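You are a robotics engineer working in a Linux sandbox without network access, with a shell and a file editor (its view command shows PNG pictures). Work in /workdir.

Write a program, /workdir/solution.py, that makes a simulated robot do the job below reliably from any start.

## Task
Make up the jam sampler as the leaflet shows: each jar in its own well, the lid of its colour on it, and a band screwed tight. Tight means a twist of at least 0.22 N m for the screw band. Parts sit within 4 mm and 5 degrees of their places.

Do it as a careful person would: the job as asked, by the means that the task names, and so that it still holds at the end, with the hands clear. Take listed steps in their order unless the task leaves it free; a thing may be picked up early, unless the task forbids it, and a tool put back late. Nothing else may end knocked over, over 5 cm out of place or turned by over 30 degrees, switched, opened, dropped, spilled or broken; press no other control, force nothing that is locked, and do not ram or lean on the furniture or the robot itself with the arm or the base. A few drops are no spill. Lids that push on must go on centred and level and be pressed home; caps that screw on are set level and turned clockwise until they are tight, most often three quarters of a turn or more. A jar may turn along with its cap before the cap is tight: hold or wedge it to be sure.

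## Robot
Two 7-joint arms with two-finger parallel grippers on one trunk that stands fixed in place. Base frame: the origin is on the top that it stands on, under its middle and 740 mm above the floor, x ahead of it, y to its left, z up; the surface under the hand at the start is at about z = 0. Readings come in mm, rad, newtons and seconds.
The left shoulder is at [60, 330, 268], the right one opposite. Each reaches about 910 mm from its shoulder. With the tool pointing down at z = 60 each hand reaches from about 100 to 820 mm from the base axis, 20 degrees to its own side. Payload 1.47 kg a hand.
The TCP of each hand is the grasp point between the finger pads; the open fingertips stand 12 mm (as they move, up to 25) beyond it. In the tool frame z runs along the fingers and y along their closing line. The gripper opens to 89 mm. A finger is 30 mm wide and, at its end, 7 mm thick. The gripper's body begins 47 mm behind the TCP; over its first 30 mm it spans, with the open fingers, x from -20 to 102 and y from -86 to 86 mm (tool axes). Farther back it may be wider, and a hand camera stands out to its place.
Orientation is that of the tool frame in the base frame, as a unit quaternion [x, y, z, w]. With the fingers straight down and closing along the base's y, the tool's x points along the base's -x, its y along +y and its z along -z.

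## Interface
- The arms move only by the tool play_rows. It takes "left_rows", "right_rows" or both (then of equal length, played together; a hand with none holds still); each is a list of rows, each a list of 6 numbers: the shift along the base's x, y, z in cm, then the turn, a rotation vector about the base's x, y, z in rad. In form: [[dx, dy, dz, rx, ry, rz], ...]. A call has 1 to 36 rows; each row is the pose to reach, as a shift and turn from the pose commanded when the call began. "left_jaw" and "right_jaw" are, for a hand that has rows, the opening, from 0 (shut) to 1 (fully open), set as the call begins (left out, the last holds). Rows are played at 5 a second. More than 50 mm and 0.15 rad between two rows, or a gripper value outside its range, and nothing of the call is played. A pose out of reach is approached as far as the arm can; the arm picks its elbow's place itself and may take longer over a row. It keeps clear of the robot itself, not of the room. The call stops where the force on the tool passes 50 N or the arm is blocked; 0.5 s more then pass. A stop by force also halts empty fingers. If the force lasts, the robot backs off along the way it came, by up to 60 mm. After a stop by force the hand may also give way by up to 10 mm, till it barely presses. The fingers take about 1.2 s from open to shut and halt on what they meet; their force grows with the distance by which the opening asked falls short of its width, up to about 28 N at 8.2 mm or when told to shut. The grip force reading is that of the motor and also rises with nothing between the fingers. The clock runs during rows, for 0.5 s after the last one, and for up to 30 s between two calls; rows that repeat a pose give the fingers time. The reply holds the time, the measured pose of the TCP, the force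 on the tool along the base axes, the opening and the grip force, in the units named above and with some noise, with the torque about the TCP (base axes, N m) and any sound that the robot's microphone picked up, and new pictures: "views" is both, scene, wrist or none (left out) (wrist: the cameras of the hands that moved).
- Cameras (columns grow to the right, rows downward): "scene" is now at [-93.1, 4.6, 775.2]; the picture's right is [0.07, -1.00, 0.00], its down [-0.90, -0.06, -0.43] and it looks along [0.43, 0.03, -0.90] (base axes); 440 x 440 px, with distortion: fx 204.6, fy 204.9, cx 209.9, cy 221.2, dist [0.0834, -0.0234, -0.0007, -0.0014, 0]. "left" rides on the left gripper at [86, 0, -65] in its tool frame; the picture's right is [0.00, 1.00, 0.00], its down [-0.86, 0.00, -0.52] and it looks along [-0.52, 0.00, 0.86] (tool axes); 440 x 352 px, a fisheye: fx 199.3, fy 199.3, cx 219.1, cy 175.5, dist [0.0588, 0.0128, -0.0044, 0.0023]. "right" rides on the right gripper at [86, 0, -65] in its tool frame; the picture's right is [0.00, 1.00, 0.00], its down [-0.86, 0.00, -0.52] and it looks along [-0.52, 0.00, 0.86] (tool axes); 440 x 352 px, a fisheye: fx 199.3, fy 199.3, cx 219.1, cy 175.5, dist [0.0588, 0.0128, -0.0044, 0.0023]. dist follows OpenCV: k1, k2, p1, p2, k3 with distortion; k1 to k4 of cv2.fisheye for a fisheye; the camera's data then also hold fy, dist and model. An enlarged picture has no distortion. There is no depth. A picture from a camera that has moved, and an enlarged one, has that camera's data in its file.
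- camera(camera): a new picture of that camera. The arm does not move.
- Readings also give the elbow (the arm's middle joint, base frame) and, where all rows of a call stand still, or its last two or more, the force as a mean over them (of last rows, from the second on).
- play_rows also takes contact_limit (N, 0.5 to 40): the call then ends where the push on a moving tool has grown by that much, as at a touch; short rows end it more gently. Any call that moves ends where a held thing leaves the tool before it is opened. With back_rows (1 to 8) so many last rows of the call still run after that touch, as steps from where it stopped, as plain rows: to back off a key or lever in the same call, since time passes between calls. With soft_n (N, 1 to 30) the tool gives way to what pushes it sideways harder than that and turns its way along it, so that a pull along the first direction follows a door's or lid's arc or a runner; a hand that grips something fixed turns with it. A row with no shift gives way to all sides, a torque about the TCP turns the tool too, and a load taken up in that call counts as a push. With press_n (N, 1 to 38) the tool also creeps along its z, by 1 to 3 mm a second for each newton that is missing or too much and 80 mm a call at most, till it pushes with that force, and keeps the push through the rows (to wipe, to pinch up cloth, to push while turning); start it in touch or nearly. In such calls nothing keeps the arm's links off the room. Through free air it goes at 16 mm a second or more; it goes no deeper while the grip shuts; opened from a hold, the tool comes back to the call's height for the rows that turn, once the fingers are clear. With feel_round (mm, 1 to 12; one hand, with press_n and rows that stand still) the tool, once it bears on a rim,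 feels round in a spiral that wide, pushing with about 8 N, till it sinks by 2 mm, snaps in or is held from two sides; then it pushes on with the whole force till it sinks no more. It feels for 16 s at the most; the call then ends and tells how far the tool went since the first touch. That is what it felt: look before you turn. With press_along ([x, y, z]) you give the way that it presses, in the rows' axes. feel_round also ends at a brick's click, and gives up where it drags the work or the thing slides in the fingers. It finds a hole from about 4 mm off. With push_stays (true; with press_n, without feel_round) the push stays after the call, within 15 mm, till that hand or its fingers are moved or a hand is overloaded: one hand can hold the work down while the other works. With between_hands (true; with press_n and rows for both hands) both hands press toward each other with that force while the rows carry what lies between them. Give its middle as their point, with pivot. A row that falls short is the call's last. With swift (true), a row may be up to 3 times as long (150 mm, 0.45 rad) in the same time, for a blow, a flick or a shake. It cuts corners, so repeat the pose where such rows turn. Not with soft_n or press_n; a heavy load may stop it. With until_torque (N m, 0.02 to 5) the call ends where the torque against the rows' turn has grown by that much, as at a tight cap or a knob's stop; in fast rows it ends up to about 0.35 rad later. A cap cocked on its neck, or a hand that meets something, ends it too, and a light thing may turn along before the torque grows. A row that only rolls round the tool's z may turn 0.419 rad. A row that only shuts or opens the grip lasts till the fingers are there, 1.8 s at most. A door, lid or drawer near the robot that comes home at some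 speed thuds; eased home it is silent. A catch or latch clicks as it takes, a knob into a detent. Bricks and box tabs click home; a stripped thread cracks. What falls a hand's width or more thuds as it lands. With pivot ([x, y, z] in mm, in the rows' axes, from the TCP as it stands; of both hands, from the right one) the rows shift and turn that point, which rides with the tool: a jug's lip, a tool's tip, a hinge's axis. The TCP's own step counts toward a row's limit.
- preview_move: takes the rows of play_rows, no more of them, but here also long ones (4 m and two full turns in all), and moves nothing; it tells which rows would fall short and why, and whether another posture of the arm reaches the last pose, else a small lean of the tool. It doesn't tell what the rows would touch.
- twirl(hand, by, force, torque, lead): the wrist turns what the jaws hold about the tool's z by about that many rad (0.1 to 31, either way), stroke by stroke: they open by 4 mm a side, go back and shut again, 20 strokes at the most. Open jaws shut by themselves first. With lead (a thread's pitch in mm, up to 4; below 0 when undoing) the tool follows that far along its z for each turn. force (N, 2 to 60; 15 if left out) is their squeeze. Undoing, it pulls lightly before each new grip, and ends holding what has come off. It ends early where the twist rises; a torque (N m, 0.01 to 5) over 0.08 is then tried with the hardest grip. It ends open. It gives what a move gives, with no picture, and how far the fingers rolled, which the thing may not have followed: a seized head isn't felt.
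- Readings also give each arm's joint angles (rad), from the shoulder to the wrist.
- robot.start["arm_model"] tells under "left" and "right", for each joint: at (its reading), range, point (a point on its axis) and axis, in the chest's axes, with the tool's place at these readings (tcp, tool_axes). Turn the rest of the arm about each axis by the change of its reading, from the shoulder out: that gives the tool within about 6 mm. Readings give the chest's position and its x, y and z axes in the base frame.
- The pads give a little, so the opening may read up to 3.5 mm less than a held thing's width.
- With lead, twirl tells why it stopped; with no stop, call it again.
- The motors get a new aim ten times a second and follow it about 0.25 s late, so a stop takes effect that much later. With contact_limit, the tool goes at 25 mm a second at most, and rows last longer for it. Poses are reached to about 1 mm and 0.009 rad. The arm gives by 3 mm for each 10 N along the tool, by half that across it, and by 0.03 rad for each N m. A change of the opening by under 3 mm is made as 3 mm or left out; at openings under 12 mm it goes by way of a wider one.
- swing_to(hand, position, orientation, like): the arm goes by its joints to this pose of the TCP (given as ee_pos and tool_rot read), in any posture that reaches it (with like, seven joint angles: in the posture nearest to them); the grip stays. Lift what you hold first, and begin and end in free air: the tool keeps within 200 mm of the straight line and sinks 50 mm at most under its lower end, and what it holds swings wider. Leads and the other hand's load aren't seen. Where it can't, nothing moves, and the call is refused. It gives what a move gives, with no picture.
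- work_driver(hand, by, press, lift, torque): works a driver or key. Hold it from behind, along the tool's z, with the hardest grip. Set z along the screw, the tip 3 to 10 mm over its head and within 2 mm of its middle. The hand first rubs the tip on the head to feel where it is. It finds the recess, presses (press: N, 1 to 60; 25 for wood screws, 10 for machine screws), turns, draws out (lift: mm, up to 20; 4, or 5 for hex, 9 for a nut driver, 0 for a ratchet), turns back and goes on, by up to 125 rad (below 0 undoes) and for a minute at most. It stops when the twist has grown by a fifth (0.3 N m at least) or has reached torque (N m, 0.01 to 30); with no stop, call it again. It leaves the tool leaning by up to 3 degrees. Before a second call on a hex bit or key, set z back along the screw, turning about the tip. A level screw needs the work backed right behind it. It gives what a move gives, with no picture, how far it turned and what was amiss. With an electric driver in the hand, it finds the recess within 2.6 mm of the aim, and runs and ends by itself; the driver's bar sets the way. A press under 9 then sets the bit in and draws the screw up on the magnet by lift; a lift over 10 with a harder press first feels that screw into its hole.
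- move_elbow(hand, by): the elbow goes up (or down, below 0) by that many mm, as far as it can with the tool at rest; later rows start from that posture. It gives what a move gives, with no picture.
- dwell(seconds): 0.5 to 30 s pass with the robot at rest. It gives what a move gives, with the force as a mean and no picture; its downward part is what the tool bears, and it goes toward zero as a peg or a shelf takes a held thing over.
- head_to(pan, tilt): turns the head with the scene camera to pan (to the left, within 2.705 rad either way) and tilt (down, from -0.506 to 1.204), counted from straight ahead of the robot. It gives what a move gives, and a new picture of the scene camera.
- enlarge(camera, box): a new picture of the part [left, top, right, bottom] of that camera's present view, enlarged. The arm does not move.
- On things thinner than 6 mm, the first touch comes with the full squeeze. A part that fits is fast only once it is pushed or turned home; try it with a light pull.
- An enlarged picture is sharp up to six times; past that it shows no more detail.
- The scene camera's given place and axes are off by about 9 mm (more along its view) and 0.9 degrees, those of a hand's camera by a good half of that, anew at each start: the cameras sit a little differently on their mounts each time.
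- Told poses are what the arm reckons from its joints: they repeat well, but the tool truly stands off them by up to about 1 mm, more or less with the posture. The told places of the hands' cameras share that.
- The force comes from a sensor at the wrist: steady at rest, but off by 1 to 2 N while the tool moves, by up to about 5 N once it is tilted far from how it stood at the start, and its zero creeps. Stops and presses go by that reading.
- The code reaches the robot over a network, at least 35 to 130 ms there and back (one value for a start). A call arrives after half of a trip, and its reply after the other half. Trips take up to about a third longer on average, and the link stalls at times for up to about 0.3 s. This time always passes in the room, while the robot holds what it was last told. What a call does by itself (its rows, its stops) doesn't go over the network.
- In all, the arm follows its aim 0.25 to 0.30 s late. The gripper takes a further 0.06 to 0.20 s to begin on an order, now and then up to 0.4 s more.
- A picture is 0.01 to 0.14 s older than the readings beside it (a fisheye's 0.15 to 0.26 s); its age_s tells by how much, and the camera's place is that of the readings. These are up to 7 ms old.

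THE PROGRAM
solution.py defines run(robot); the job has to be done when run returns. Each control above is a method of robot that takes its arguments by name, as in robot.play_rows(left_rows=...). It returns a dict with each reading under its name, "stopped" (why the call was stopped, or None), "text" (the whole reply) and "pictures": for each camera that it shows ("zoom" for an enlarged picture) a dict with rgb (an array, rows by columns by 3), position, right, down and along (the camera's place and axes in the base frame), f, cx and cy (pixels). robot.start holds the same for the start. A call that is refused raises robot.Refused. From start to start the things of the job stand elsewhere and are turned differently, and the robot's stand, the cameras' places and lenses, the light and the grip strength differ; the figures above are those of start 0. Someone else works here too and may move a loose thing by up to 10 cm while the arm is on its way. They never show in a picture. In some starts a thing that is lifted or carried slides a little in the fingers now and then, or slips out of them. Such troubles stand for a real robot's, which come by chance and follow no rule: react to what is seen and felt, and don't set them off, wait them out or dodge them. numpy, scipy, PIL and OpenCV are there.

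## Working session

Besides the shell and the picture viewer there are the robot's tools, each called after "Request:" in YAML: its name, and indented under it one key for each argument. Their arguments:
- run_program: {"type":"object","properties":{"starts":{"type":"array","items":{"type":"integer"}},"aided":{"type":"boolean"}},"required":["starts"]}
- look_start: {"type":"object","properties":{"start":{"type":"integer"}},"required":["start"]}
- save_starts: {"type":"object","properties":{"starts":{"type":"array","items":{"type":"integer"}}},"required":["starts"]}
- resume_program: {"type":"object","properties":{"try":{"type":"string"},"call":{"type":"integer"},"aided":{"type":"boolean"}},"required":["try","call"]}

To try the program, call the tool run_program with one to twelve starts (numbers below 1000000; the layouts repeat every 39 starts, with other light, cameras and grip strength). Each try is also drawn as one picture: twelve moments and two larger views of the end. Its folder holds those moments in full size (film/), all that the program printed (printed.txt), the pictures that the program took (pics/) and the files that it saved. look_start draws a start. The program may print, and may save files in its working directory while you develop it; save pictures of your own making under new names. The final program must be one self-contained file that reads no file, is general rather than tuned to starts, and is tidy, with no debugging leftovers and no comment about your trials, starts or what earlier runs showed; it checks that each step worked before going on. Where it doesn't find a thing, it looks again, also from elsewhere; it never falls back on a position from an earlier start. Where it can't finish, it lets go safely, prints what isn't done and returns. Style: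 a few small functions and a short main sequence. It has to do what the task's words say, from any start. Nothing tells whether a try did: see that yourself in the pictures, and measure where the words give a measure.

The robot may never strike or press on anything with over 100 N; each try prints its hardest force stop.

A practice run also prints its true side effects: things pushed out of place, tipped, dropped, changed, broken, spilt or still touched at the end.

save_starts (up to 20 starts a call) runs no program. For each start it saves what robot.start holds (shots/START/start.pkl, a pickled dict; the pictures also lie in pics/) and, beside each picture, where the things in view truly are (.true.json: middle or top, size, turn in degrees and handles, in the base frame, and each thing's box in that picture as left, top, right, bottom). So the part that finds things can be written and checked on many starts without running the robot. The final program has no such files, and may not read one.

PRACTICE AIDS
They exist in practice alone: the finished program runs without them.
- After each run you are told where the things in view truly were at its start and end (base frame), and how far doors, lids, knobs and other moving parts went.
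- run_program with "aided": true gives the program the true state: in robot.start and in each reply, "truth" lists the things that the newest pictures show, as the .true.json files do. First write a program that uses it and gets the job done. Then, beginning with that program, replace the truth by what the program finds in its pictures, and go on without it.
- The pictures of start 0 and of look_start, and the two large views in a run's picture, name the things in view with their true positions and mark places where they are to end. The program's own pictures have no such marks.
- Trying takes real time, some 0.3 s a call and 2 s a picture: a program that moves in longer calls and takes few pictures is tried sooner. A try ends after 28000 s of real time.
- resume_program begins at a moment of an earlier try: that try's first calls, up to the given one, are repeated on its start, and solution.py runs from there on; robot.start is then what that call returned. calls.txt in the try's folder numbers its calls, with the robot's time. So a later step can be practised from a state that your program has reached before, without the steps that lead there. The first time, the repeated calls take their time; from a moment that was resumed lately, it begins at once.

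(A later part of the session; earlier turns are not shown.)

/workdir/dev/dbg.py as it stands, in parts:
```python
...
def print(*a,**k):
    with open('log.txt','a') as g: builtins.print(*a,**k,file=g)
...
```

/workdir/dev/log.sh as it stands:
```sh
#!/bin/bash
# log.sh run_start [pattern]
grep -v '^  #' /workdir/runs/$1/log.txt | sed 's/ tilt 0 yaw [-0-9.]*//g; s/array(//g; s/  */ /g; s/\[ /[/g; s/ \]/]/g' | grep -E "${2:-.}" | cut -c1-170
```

View /workdir/view/a.png

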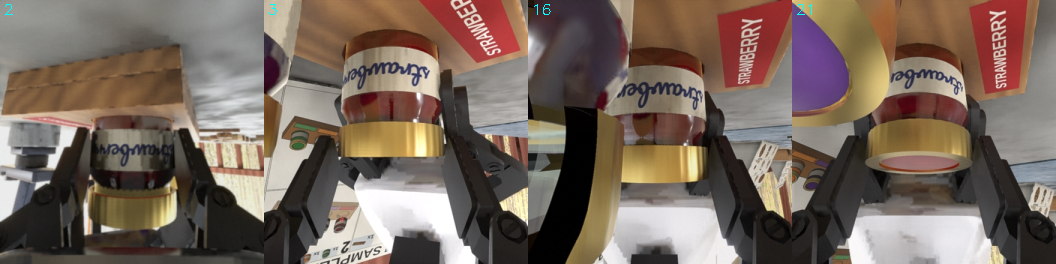

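```bash
cd /workdir; f() { sed -n '/= tighten red$/,$p' runs/$1/log.txt | grep -v 'twist\| n1 \| n29 \| n3 ' | head -$2 | sed 's/  */ /g; s/\[ /[/g; s/ \]/]/g; s/F \[[^]]*\]//' | cut -c1-260; }; f 024_start7 14;  f 024_start6 32
```

```text
===== tighten red
tighten plan left 6.4 [269.4 422. 98.2 120. 48.] [278.3 401. 59. -70. 38.]
 #370 t650 r n36 [186.2 -710.1 339.9] -71/-0.0  Tz -0.01 w 66.5 q [0.2 -0.8 -1. 1.9 -0.6 1.6 0.6] 
 #371 t651 r n4 [186.1 -709.3 320.6] -71/-0.1  Tz -0.01 w 66.5 q [0.2 -0.8 -1. 2. -0.6 1.6 0.6] 
 #372 t653 r n0 [186.2 -709.6 320.] -71/-0.1  Tz -0.01 w 66.5 q [-0.5 -0.3 -0.6 2.1 -0.2 1.4 0.2] hand=right position=[186.12894495810747, -709.5938477422344, 320.0] like=[-0.5, -0.4, -0.65, 2.05, -0.2, 1.4, 0.2] ientation=[0.8109631195052179, -0.5850972729404
 #374 t656 l n12 [269.3 421.7 174.5] 120/48.0  Tz -0.06 w 65.5 q [-0.8 -0.5 -0.3 2.8 0.6 1.3 0.8] left_jaw=0.74 
jar [-0.6 0.7 0.] 0.96 T[0.9 -0.9 -0.] tilt 0 yaw 159.0
 #377 t661 l n18 [269. 422.5 98.] 120/48.4  Tz -0.13 w 65.5 q [-0.7 -0.3 -0.3 2.9 0.7 1.1 0.6] act_limit=6 
 #379 t669 r n36 [292. 361.6 159.5] -70/38.3  Tz 0.07 w 70.5 q [0.8 0.7 0.5 1.5 0.3 0.5 2.1] right_jaw=0.79 
 #380 t671 r n4 [292.7 360.3 113.8] -70/37.7  Tz 0.06 w 70.5 q [0.8 0.8 0.5 1.5 0.3 0.4 2.1] right_jaw=0.79 
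 #381 t675 r n16 [279.7 398.9 65.7] -70/38.0  Tz 0.1 w 70.5 q [0.9 1. 0.5 1.3 0.2 0.4 2.1] act_limit=6 row 16 (right hand): the force on the tool changed by as much as was asked (hand on the other arm);
 #383 t677 r n5 [292.2 360.6 112.8] -70/38.1  Tz 0.08 w 70.5 q [0.8 0.8 0.5 1.5 0.3 0.4 2.1] 
tighten plan left 7.5 [272.8 422.9 98.2 90. 48.] [278.3 401. 59. -70. 38.]
 #384 t678 r n0 [292.3 361. 113.] -70/38.2  Tz 0.06 w 70.5 q [0.9 0.8 0.4 1.5 0.4 0.4 2.] hand=right by=200 
===== tighten red
tighten plan right 14.8 [149. -207. 98.2 140. 48.] [175.7 -211.3 58. 0. 50.]
 #393 t696 r n26 [148.9 -206.4 175.6] 140/48.0  Tz 0.06 w 66.4 q [1.4 -0.7 0.4 2.9 -0.3 1.5 -0.7] right_jaw=0.74 
jar [2.4 1.7 0.] 0.92 T[0.5 -0.4 -0.] tilt 0 yaw 25.0
 #396 t701 r n18 [151.5 -205.5 97.7] 140/48.3  Tz 0.04 w 66.4 q [1.3 -0.4 0.4 3. -0.4 1.2 -0.5] act_limit=6 
 #398 t709 l n36 [231.3 -209.7 281.3] 0/50.1  Tz -0.12 w 69.6 q [0.5 0.9 0.9 1.1 0.2 1.7 1.3] left_jaw=0.79 
 #399 t711 l n7 [232.5 -209.4 102.] 0/49.9  Tz -0.08 w 69.6 q [0.5 1. 0.8 1.3 0.1 1.4 1.1] left_jaw=0.79 
 #400 t715 l n16 [177.8 -209.9 58.3] 0/49.9  Tz -0.11 w 69.6 q [0.5 1. 0.8 1.5 0.1 1.2 1.1] act_limit=6 
 #435 t769 l n5 [232. -209.7 103.5] 0/49.9  Tz -0.09 w 70.4 q [0.5 1. 0.8 1.3 0.1 1.4 1.1] 
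 #436 t770 l n0 [231.3 -209.8 103.4] 0/49.9  Tz -0.11 w 70.4 q [0.9 0.8 0.1 1.3 0.6 1.6 0.8] hand=left by=200 
 #438 t778 l n36 [160.4 631. 339.6] 71/0.3  Tz 0.02 w 70.4 q [0. -0.9 -0.8 2.2 -0.6 1.7 0.6] 
 #439 t780 l n7 [186.4 709.2 320.] 72/-0.0  Tz 0.02 w 70.4 q [0.2 -0.7 -1. 2. -0.6 1.6 0.6] 
 #440 t782 l n0 [185.9 709.4 319.5] 72/0.1  Tz 0.02 w 70.4 q [-0.5 -0.3 -0.6 2.1 -0.2 1.4 0.2] hand=left position=[186.12894495810747, 709.5938477422344, 320.0] like=[-0.5, -0.4, -0.65, 2.05, -0.2, 1.4, 0.2] ientation=[0.8109631195052179, 0.5850972729404622, 0
tighten plan left 22.7 [154.7 -209.8 99. 70. 35.] [168. -227.9 58. -50. 50.]
 #442 t790 r n36 [232.5 -670.4 339.7] -61/2.4  Tz 0.0 w 65.6 q [-0. -0.5 -0.8 2. -0.3 1.5 0.3] 
 #443 t792 r n6 [186.5 -709.5 320.6] -71/-0.0  Tz -0.01 w 65.6 q [-0.1 -0.5 -0.9 2. -0.4 1.4 0.3] 
 #445 t799 l n33 [155.2 -209.8 174.9] 70/35.2  Tz -0.22 w 66.4 q [0.5 0.1 0.9 2.3 0.7 0.3 1.9] left_jaw=0.74 
jar [1.5 0.9 0.] 0.98 T[1.4 0.4 -0.] tilt 0 yaw 20.0
 #448 t804 l n17 [155.9 -208.6 99.2] 70/35.2  Tz -0.19 w 66.4 q [0.5 0.4 0.9 2.3 0.7 0.1 1.8] act_limit=6 
 #449 t805 r n0 [187.2 -709.2 320.6] -72/0.1  Tz -0.01 w 65.6 q [-0.5 -0.3 -0.6 2. -0.2 1.4 0.2] hand=right by=200 
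 #450 preview right hand would fall short: row 20 (row 20: the arm would meet the robot's body; short by 5.0 mm and 0.0 rad; no clear posture reaches the last pose from here; it does with the tool turned by [-0.192, -0.175, 0.0] rad about the b
 #451 preview right hand would fall short: row 21 (row 21: the arm would meet the robot's body; short by 5.0 mm and 0.0 rad; no clear posture reaches the last pose from here; it does with the tool turned by [-0.192, -0.175, 0.0] rad about the b
 #452 preview right hand would fall short: row 26 (row 26: the arm would meet the robot's body; short by 5.0 mm and 0.0 rad; no clear posture reaches the last pose from here; it does with the tool turned by [-0.192, -0.175, 0.0] rad about the b
tighten plan right 23.2 [153.3 -209.9 99. 120. 35.] [175.7 -211.3 58. 0. 50.]
 #454 t813 l n36 [186. 709.5 319.8] 71/-0.4  Tz 0.03 w 66.4 q [-0.5 -0.3 -0.6 2.1 -0.2 1.4 0.2] 
 #456 t820 r n30 [153.7 -210.5 174.6] 120/35.0  Tz 0.04 w 65.6 q [1. -0.8 0.5 2.9 -0.1 1.5 -0.8] right_jaw=0.74 
jar [3. 1.6 0.] 0.94 T[-0.1 -0.3 -0.] tilt 0 yaw 20.0
 #459 t825 r n17 [155.7 -208.5 99.3] 120/35.0  Tz 0.06 w 65.6 q [0.9 -0.6 0.6 3. -0.1 1.2 -0.7] act_limit=6 
tighten plan left 39.2 [157.5 -205.5 98.2 60. 48.] [168. -227.9 58. -50. 50.]
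 #461 t833 r n36 [185.6 -709.2 330.6] -72/0.0  Tz -0.01 w 65.6 q [-0.5 -0.4 -0.7 2. -0.2 1.4 0.2] 
 #464 t842 l n35 [158.1 -205.7 174.9] 60/48.0  Tz -0.25 w 66.4 q [0.5 0.1 0.8 2.3 1.3 0.5 1.2] left_jaw=0.74 
jar [1.4 0.5 0.] 0.83 T[1.5 0.9 -0.] tilt 0 yaw 20.0
```

```bash
cd /workdir; dev/log.sh 024_start10 | sed -n '/= band green$/,$p' | cut -c1-150 | head -40
```

```text
===== band green
plan right [207.5 -299.3 29.7 10. 28.]
locate band None [206.9 -299.4 14.] 1.00 [0.2 -3. -0.] [-0. -0.] 1.00 T[-0.1 -0.6 0.]
gripped [0.7 0.8 -0.] 0.88 T[-0.7 -0.4 0.]
held [-1. -1.1 -0.8] [0.5 -0.5] 0.94 T[-0.7 -0.8 0.2] tilt 1 yaw -128.0
locate lid green [122.4 -175.5 84.] 1.00 [1.7 1.3 -0.] [-0. -0.] 0.99 T[-0.1 -0.8 0.]
touch [0.5 0.2 10.2] T[0.4 -0. 0.8] tilt 6 yaw -128.0
held [1.3 -0.9 -8.2] [-0.5 1.9] 0.50 T[1. 3.3 3.4] tilt 11 yaw -99.0
locate lid green [122.4 -175.5 84.] 1.00 [1.2 1.2 -0.] [-0. -0.] 0.97 T[0.4 -0.7 0.]
touch [-0. 0.8 0.7] T[-0.6 3.5 12.3] tilt 9 yaw -99.0
placed [1. 1.1 0.7] [-2.5 -1.] 0.49 T[1.4 6.3 6.] tilt 32 yaw -98.0
locate band red [380.4 -149.1 85.] 1.00 [0.1 0.9 -0.] [0. -0.] 0.92 T[-0.5 0.3 0.]
locate lid green [123.3 -171.1 84.] 0.29 [-0.1 -3.4 -0.] [0. -0.] 0.62 T[-0.3 -0.5 0.]
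follow [1.2 2.6 -0.] [380.5 -148.3 85.] [123.3 -174.5 84.]
===== band green
plan left [138.8 -156.6 56.4 30. 15.]
locate band None [138.9 -156.5 42.] 0.13 T[-13.9 -11.5 49.] tilt 32 yaw -98.0
locate band None [138.9 -156.5 42.] 0.16 [-14.8 -16.7 -6.4] [0.6 -2.3] 0.57 T[0.8 5.2 55.4] tilt 32 yaw -98.0
===== band green
plan right [123.7 -172.8 51.3 140. 28.]
locate band None [124.2 -173.2 35.6] 0.06 T[0.8 5.2 55.4] tilt 32 yaw -98.0
locate band None [124.2 -173.2 35.6] 0.14 T[0.8 5.2 55.4] tilt 32 yaw -98.0
===== band green
plan left [133.8 -154.7 56.4 40. 15.]
locate band None [133.9 -154.6 42.] 0.13 T[-8.9 -13.4 49.] tilt 32 yaw -98.0
locate band None [133.9 -154.6 42.] 0.14 T[-8.9 -13.4 49.] tilt 32 yaw -98.0
===== band green
===== band green
===== band green
plan right [132.3 -154.9 56.4 40. 15.]
locate band None [132.4 -154.7 42.] 0.13 T[-7.4 -13.3 49.] tilt 32 yaw -98.0
locate band None [132.4 -154.7 42.] 0.14 T[-7.4 -13.3 49.] tilt 32 yaw -98.0
===== band green
plan right [136.6 -156.5 56.4 30. 15.]
locate band None [136.8 -156.4 42.] 0.13 T[-11.8 -11.6 49.] tilt 32 yaw -98.0
locate band None [136.8 -156.4 42.] 0.15 T[-11.8 -11.6 49.] tilt 32 yaw -98.0
Stopped: the band could not be brought to its place. Not done: band on the green jar; band of the green jar screwed down; band of the red jar tight; b
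```

```bash
cd /workdir; sed -n '/= band green$/,$p' runs/024_start10/log.txt | head -24 | sed 's/  */ /g; s/\[ /[/g; s/ \]/]/g' | cut -c1-200; for s in 6 7 10 24 33; do dev/log.sh 024_start$s | grep -A9 '= band' | grep '^touch' | cut -c1-80; done
```

```text
===== band green
plan right [207.5 -299.3 29.7 10. 28.]
 #314 t558 r n13 [207.6 -299.4 121.8] 10/28.0 F [0.2 -0.1 0.] Tz -0.04 w 70.1 q [0.2 -0.6 -0.1 2.8 -0. 1.3 0.] right_jaw=0.79 
locate band None [206.9 -299.4 14.] 1.00 [0.2 -3. -0.] [-0. -0.] 1.00 T[-0.1 -0.6 0.] tilt 0 yaw -158.0
 #317 t564 r n21 [207.7 -302. 30.2] 10/28.1 F [0.4 -0.3 0.] Tz -0.05 w 70.1 q [0.2 -0.2 -0.1 2.9 -0. 0.9 0.] act_limit=5 
 #318 t566 r n1 [207.5 -302. 30.1] 10/28.0 F [0.2 -0.5 0.2] Tz -0.06 w 55.5 q [0.2 -0.2 -0.1 2.9 -0. 0.9 0.] right_jaw=0.00 
gripped [0.7 0.8 -0.] 0.88 T[-0.7 -0.4 0.] tilt 0 yaw -158.0
 #322 t571 r n12 [122.7 -176.8 195.] 40/28.0 F [0.7 -0.5 -0.1] Tz -0.09 w 55.5 q [0.6 -0.7 0.3 2.7 0.3 1.6 0.1] 
held [-1. -1.1 -0.8] [0.5 -0.5] 0.94 T[-0.7 -0.8 0.2] tilt 1 yaw -128.0
locate lid green [122.4 -175.5 84.] 1.00 [1.7 1.3 -0.] [-0. -0.] 0.99 T[-0.1 -0.8 0.] tilt 0 yaw -63.0
 #325 t574 r n5 [124.5 -173. 124.] 40/27.9 F [0.1 -0.4 -0.4] Tz -0.06 w 55.5 q [0.6 -0.5 0.4 2.8 0.3 1.3 0.1] 
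 #326 t576 r n6 [125.6 -173.5 112.1] 40/27.6 F [0.2 -0.4 -0.4] Tz -0.07 w 55.2 q [0.6 -0.5 0.4 2.8 0.3 1.3 0.1] act_limit=3 row 5 (right hand): the force on the tool changed by as much as was asked; t
touch [0.5 0.2 10.2] T[0.4 -0. 0.8] tilt 6 yaw -128.0
 #328 t578 r n10 [123.6 -174.1 194.6] 70/28.3 F [0.2 0. -0.2] Tz -0.05 w 55.2 q [0.8 -0.6 0.4 2.6 0.1 1.6 -0.2] 
held [1.3 -0.9 -8.2] [-0.5 1.9] 0.50 T[1. 3.3 3.4] tilt 11 yaw -99.0
locate lid green [122.4 -175.5 84.] 1.00 [1.2 1.2 -0.] [-0. -0.] 0.97 T[0.4 -0.7 0.] tilt 0 yaw -62.0
 #331 t581 r n5 [122.2 -173.8 132.4] 70/26.9 F [0.7 0. 0.] Tz -0.07 w 55.2 q [0.8 -0.6 0.4 2.8 0.2 1.4 -0.2] 
 #332 t583 r n6 [122.8 -172.2 110.8] 70/26.5 F [-0.1 -0.5 -0.2] Tz -0.03 w 55.2 q [0.8 -0.5 0.4 2.8 0.2 1.3 -0.2] act_limit=3 row 6 (right hand): the force on the tool changed by as much as was asked;
touch [-0. 0.8 0.7] T[-0.6 3.5 12.3] tilt 9 yaw -99.0
 #333 t584 r n3 [123.6 -171. 109.4] 70/26.4 F [0. -1.9 8.1] Tz -0.09 w 55.2 q [0.8 -0.5 0.4 2.8 0.2 1.3 -0.2] press_n=7 ess_along=[0, 0, -1] 
 #334 t586 r n1 [123.6 -171.1 109.2] 70/26.4 F [0.5 -0.6 -0.7] Tz -0.07 w 69.8 q [0.8 -0.5 0.4 2.8 0.2 1.3 -0.2] right_jaw=0.79 
 #335 t588 r n5 [123.2 -172.7 157.] 70/26.1 F [-0.1 -0.1 -0.2] Tz -0.02 w 69.8 q [0.8 -0.6 0.4 2.7 0.2 1.4 -0.2] 
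placed [1. 1.1 0.7] [-2.5 -1.] 0.49 T[1.4 6.3 6.] tilt 32 yaw -98.0
 #338 t591 r n5 [122.5 -172.4 240.2] 70/26.5 F [0.3 -0.7 -0.6] Tz -0.06 w 88.3 q [0.8 -0.7 0.3 2.6 0.1 1.7 -0.2] right_jaw=1.00 
touch [-0.1 -0.3 2.5] T[0.3 0.4 2.5]
touch [0.7 0.5 4.2] T[0. 0.5 0.8]
touch [-0.3 -0.2 4.3] T[-0.2 0.3 0.7]
touch [0.5 -0.2 4.4] T[0.4 0.5 0.6]
touch [-0.1 -0.4 2.6] T[0.4 -0.2 2.4]
touch [0.1 -0.3 2.9] T[0.5 0.1 2.1]
touch [-0.3 0.6 4.6] T[0.5 0.1 0.4]
touch [0.1 0.6 4.1] T[-0.5 0.1 0.9]
touch [0.6 -0.6 4.] T[-1.3 -0.2 1.]
touch [-0.2 0.4 4.4] T[-0.6 0.7 0.6]
touch [-0.3 -0.2 2.5] T[0. -0.7 2.5]
touch [0.5 0.2 10.2] T[0.4 -0. 0.8] tilt 6 yaw -128.0
touch [-0. 0.8 0.7] T[-0.6 3.5 12.3] tilt 9 yaw -99.0
touch [-0.6 0.8 3.9] T[0.9 -1.5 1.1] tilt 1 yaw 124.0
touch [0.5 0.4 4.1] T[0.3 -0.2 0.9] tilt 1 yaw -89.0
touch [0.3 -0.1 4.4] T[-0.3 -0.1 0.6] tilt 1 yaw 152.0
touch [0.2 0.5 4.2] T[-0.5 -0.5 0.8]
touch [-0.3 0.3 4.5] T[0.7 0.2 0.5]
touch [-0.1 0.7 3.3] T[-0.2 0.5 1.7]
touch [0.2 0.4 4.3] T[1. 0. 0.7]
touch [0. 0.2 4.5] T[0.3 0.8 0.5]
```

```bash
cd /workdir; cat > dev/aimerr.py <<'E'
import re,sys,glob,numpy as np
np.set_printoptions(precision=1,suppress=True)
def V(l): return [np.array(x.split(),float) for x in re.findall(r'\[([-\d. e]+)\]',l)]
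R=[]
for f in sorted(sum([glob.glob(f'/workdir/runs/{a}_start*/log.txt') for a in sys.argv[1:]],[])):
    held=tgt=None
    for l in open(f):
        if l.startswith('====='): kind=l.split()[1]; first=True
        m=re.match(r'  #\d+ t\d+ (\w) n\d+ \[.*?\] (-?\d+)/(-?[\d.]+)',l)
        if m: h,az,lean=m[1],np.radians(float(m[2])),float(m[3])
        if l.startswith('held'): held=V(l)
        if l.startswith('locate') and held: tgt=V(l)
        if l.startswith('touch') and kind!='jar' and first and len(held)==3:
            first=False; M=np.array([[np.cos(az),np.sin(az),0],[-np.sin(az),np.cos(az),0],[0,0,1]]); t=V(l)
            adopted=np.linalg.norm(held[0])>1.4 or np.linalg.norm(held[1])>2
            R.append((kind,round(lean/14),M@held[2],M@(held[2]-held[0]),M@tgt[-1],M@t[0],adopted,f.split('/')[3]+h))
for k in ('lid','band'):
  for L in range(-2,4):
    r=[x for x in R if x[0]==k and x[1]==L]
    if r:
        A=np.array([x[2:6] for x in r]); e1=A[:,0]-A[:,2]; e2=A[:,1]-A[:,2]
        print(k,L*14,len(r),'held',A[:,0].mean(0),'tgt',A[:,2].mean(0)[:2],'| fixed',e1.mean(0)[:2],e1.std(0)[:2],'free',e2.mean(0)[:2],e2.std(0)[:2],'arm',A[:,3].mean(0)[:2],A[:,3].std(0)[:2],'adopted',sum(x[6] for x in r))
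E
python3 dev/aimerr.py 023 024
```

```text
lid 0 11 held [0.3 0.4 0.2] tgt [0.2 0.5] | fixed [ 0.1 -0.1] [1.  0.7] free [ 0.7 -0. ] [0.3 0.6] arm [0.2 0.1] [0.5 0.3] adopted 4
lid 14 10 held [-0.   0.3  0.1] tgt [ 0.2 -0.3] | fixed [-0.2  0.6] [0.7 0.6] free [0.6 0.2] [0.6 0.5] arm [ 0.4 -0.1] [0.5 0.3] adopted 3
lid 28 4 held [-0.4  0.3  0.1] tgt [ 0.1 -0.1] | fixed [-0.4  0.4] [0.5 0.5] free [0.4 0.3] [0.3 0.6] arm [ 0.5 -0.3] [0.6 0.3] adopted 1
lid 42 1 held [-0.1  0.2  0.1] tgt [ 0.5 -0.1] | fixed [-0.7  0.3] [0. 0.] free [-1.6 -0.5] [0. 0.] arm [ 0.9 -0.4] [0. 0.] adopted 0
band 0 11 held [ 0.3 -0.   0.2] tgt [ 0.2 -0.3] | fixed [0.2 0.3] [0.7 0.4] free [0.7 0.2] [0.6 0.3] arm [0.1 0.1] [0.3 0.4] adopted 0
band 14 5 held [-0.1 -0.3 -0.1] tgt [ 0.2 -0.1] | fixed [-0.3 -0.2] [0.5 0.4] free [ 0.9 -0.2] [0.2 0.3] arm [-0.1 -0.1] [0.4 0.4] adopted 3
band 28 8 held [-0.1  0.1  0.1] tgt [0.1 0.2] | fixed [-0.2 -0.2] [0.7 0.7] free [0.8 0.1] [0.4 0.3] arm [-0.2  0.1] [0.4 0.3] adopted 5
```

```bash
cd /workdir; cat > dev/t5.py <<'E'
import re,sys,glob,numpy as np
np.set_printoptions(precision=1,suppress=True)
def V(l): return [np.array(x.split(),float) for x in re.findall(r'\[([-\d. e]+)\]',l)]
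R=[]
for f in sorted(sum([glob.glob(f'/workdir/runs/{a}_start*/log.txt') for a in sys.argv[1:]],[])):
    for l in open(f):
        if l.startswith('====='): kind=l.split()[1]; first=True
        m=re.match(r'  #\d+ t\d+ (\w) n\d+ \[.*?\] (-?\d+)/(-?[\d.]+)',l)
        if m: h,az,lean=m[1],np.radians(float(m[2])),float(m[3])
        if l.startswith('held') and first and len(V(l))==3:
            held=V(l); first=False; M=np.array([[np.cos(az),np.sin(az),0],[-np.sin(az),np.cos(az),0],[0,0,1]])
            R.append((kind,round(lean/14),M@held[0],M@(held[2]-held[0]),M@np.r_[held[1],0]))
for k in ('jar','lid','band'):
  for L in range(-2,4):
    r=[x for x in R if x[0]==k and x[1]==L]
    if r:
        A=np.array([x[2:5] for x in r]); print(k,L*14,len(r),'seen-held',A[:,0].mean(0),A[:,0].std(0),'true-seen',A[:,1].mean(0),A[:,1].std(0),'tilt',A[:,2].mean(0)[:2],A[:,2].std(0)[:2])
E
python3 dev/t5.py 023 024; for s in 6 7 10 24 33; do dev/log.sh 024_start$s | grep -A7 '= jar' | grep '^touch' | cut -c6-22 | tr '\n' ' '; echo; done
```

```text
jar 0 24 seen-held [-0.6 -0.2 -0.9] [1.1 0.5 1. ] true-seen [0.6 0.  0.6] [1.3 1.  0.9] tilt [-0.8  0.1] [0.6 0.4]
jar 14 6 seen-held [-1.  -1.  -0.8] [0.5 0.5 0.7] true-seen [1.2 0.3 0.7] [0.6 0.6 0.6] tilt [-0.7 -0.2] [0.4 0.3]
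jar 28 6 seen-held [ 0.8 -0.2  0.7] [0.7 0.9 0.6] true-seen [-0.2 -0.3 -0.9] [1.4 1.  0.6] tilt [0. 0.] [0.6 0.3]
lid 0 23 seen-held [-0.7 -0.1 -0.9] [0.4 0.4 0.3] true-seen [0.6 0.2 1.1] [0.6 0.6 0.3] tilt [ 0.4 -0. ] [0.3 0.5]
lid 14 21 seen-held [-1.   0.4 -0.5] [0.4 0.4 0.2] true-seen [ 1.1 -0.   0.6] [0.5 0.3 0.3] tilt [0.2 0.1] [0.2 0.3]
lid 28 15 seen-held [-0.5  0.1 -0.4] [0.5 0.2 0.9] true-seen [0.8 0.2 0.2] [0.4 0.3 0.3] tilt [ 0.1 -0.2] [0.4 0.4]
lid 42 1 seen-held [ 0.9  0.8 -0.4] [0. 0. 0.] true-seen [-1.  -0.6  0.5] [0. 0. 0.] tilt [1.6 0.5] [0. 0.]
band 0 11 seen-held [-0.6  0.1 -0.6] [0.2 0.3 0.3] true-seen [ 1.  -0.1  0.9] [0.5 0.4 0.3] tilt [ 0.  -0.1] [0.2 0.3]
band 14 5 seen-held [-1.2  0.  -0.7] [0.4 0.2 0.2] true-seen [ 1.1 -0.3  0.6] [0.7 0.4 0.2] tilt [0.2 0.2] [0.1 0.2]
band 28 8 seen-held [-1.  -0.3 -0.7] [0.6 0.8 0.3] true-seen [0.9 0.3 0.9] [0.4 0.5 0.3] tilt [-0.5 -0.2] [0.9 0.6]
 [0.9 -0.8 -0.] T  [0.2 -0.5 0.3] T  [0.7 -0.1 0.1] T  [-0.1 -0.6 0.] T 
 [-0.7 0.2 0.] T[  [0.5 0.3 -0.3] T  [0.5 0.1 -0.9] T  [0.4 0.1 -0.8] T 
 [0.3 0.4 0.4] T[  [-0.4 0.1 -1.1]   [0.1 -0.2 2.] T[  [0.2 -0.1 0.9] T 
 [0.9 0.4 -0.9] T  [0.9 0.4 -1.8] T  [0.1 -0.1 1.4] T  [-0.4 -0.6 -1.6] 
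 [0.6 0.5 0.1] T[  [0. 0.1 -0.3] T[  [-0.1 0.3 0.1] T  [0.4 0.2 -1.] T[ 
```

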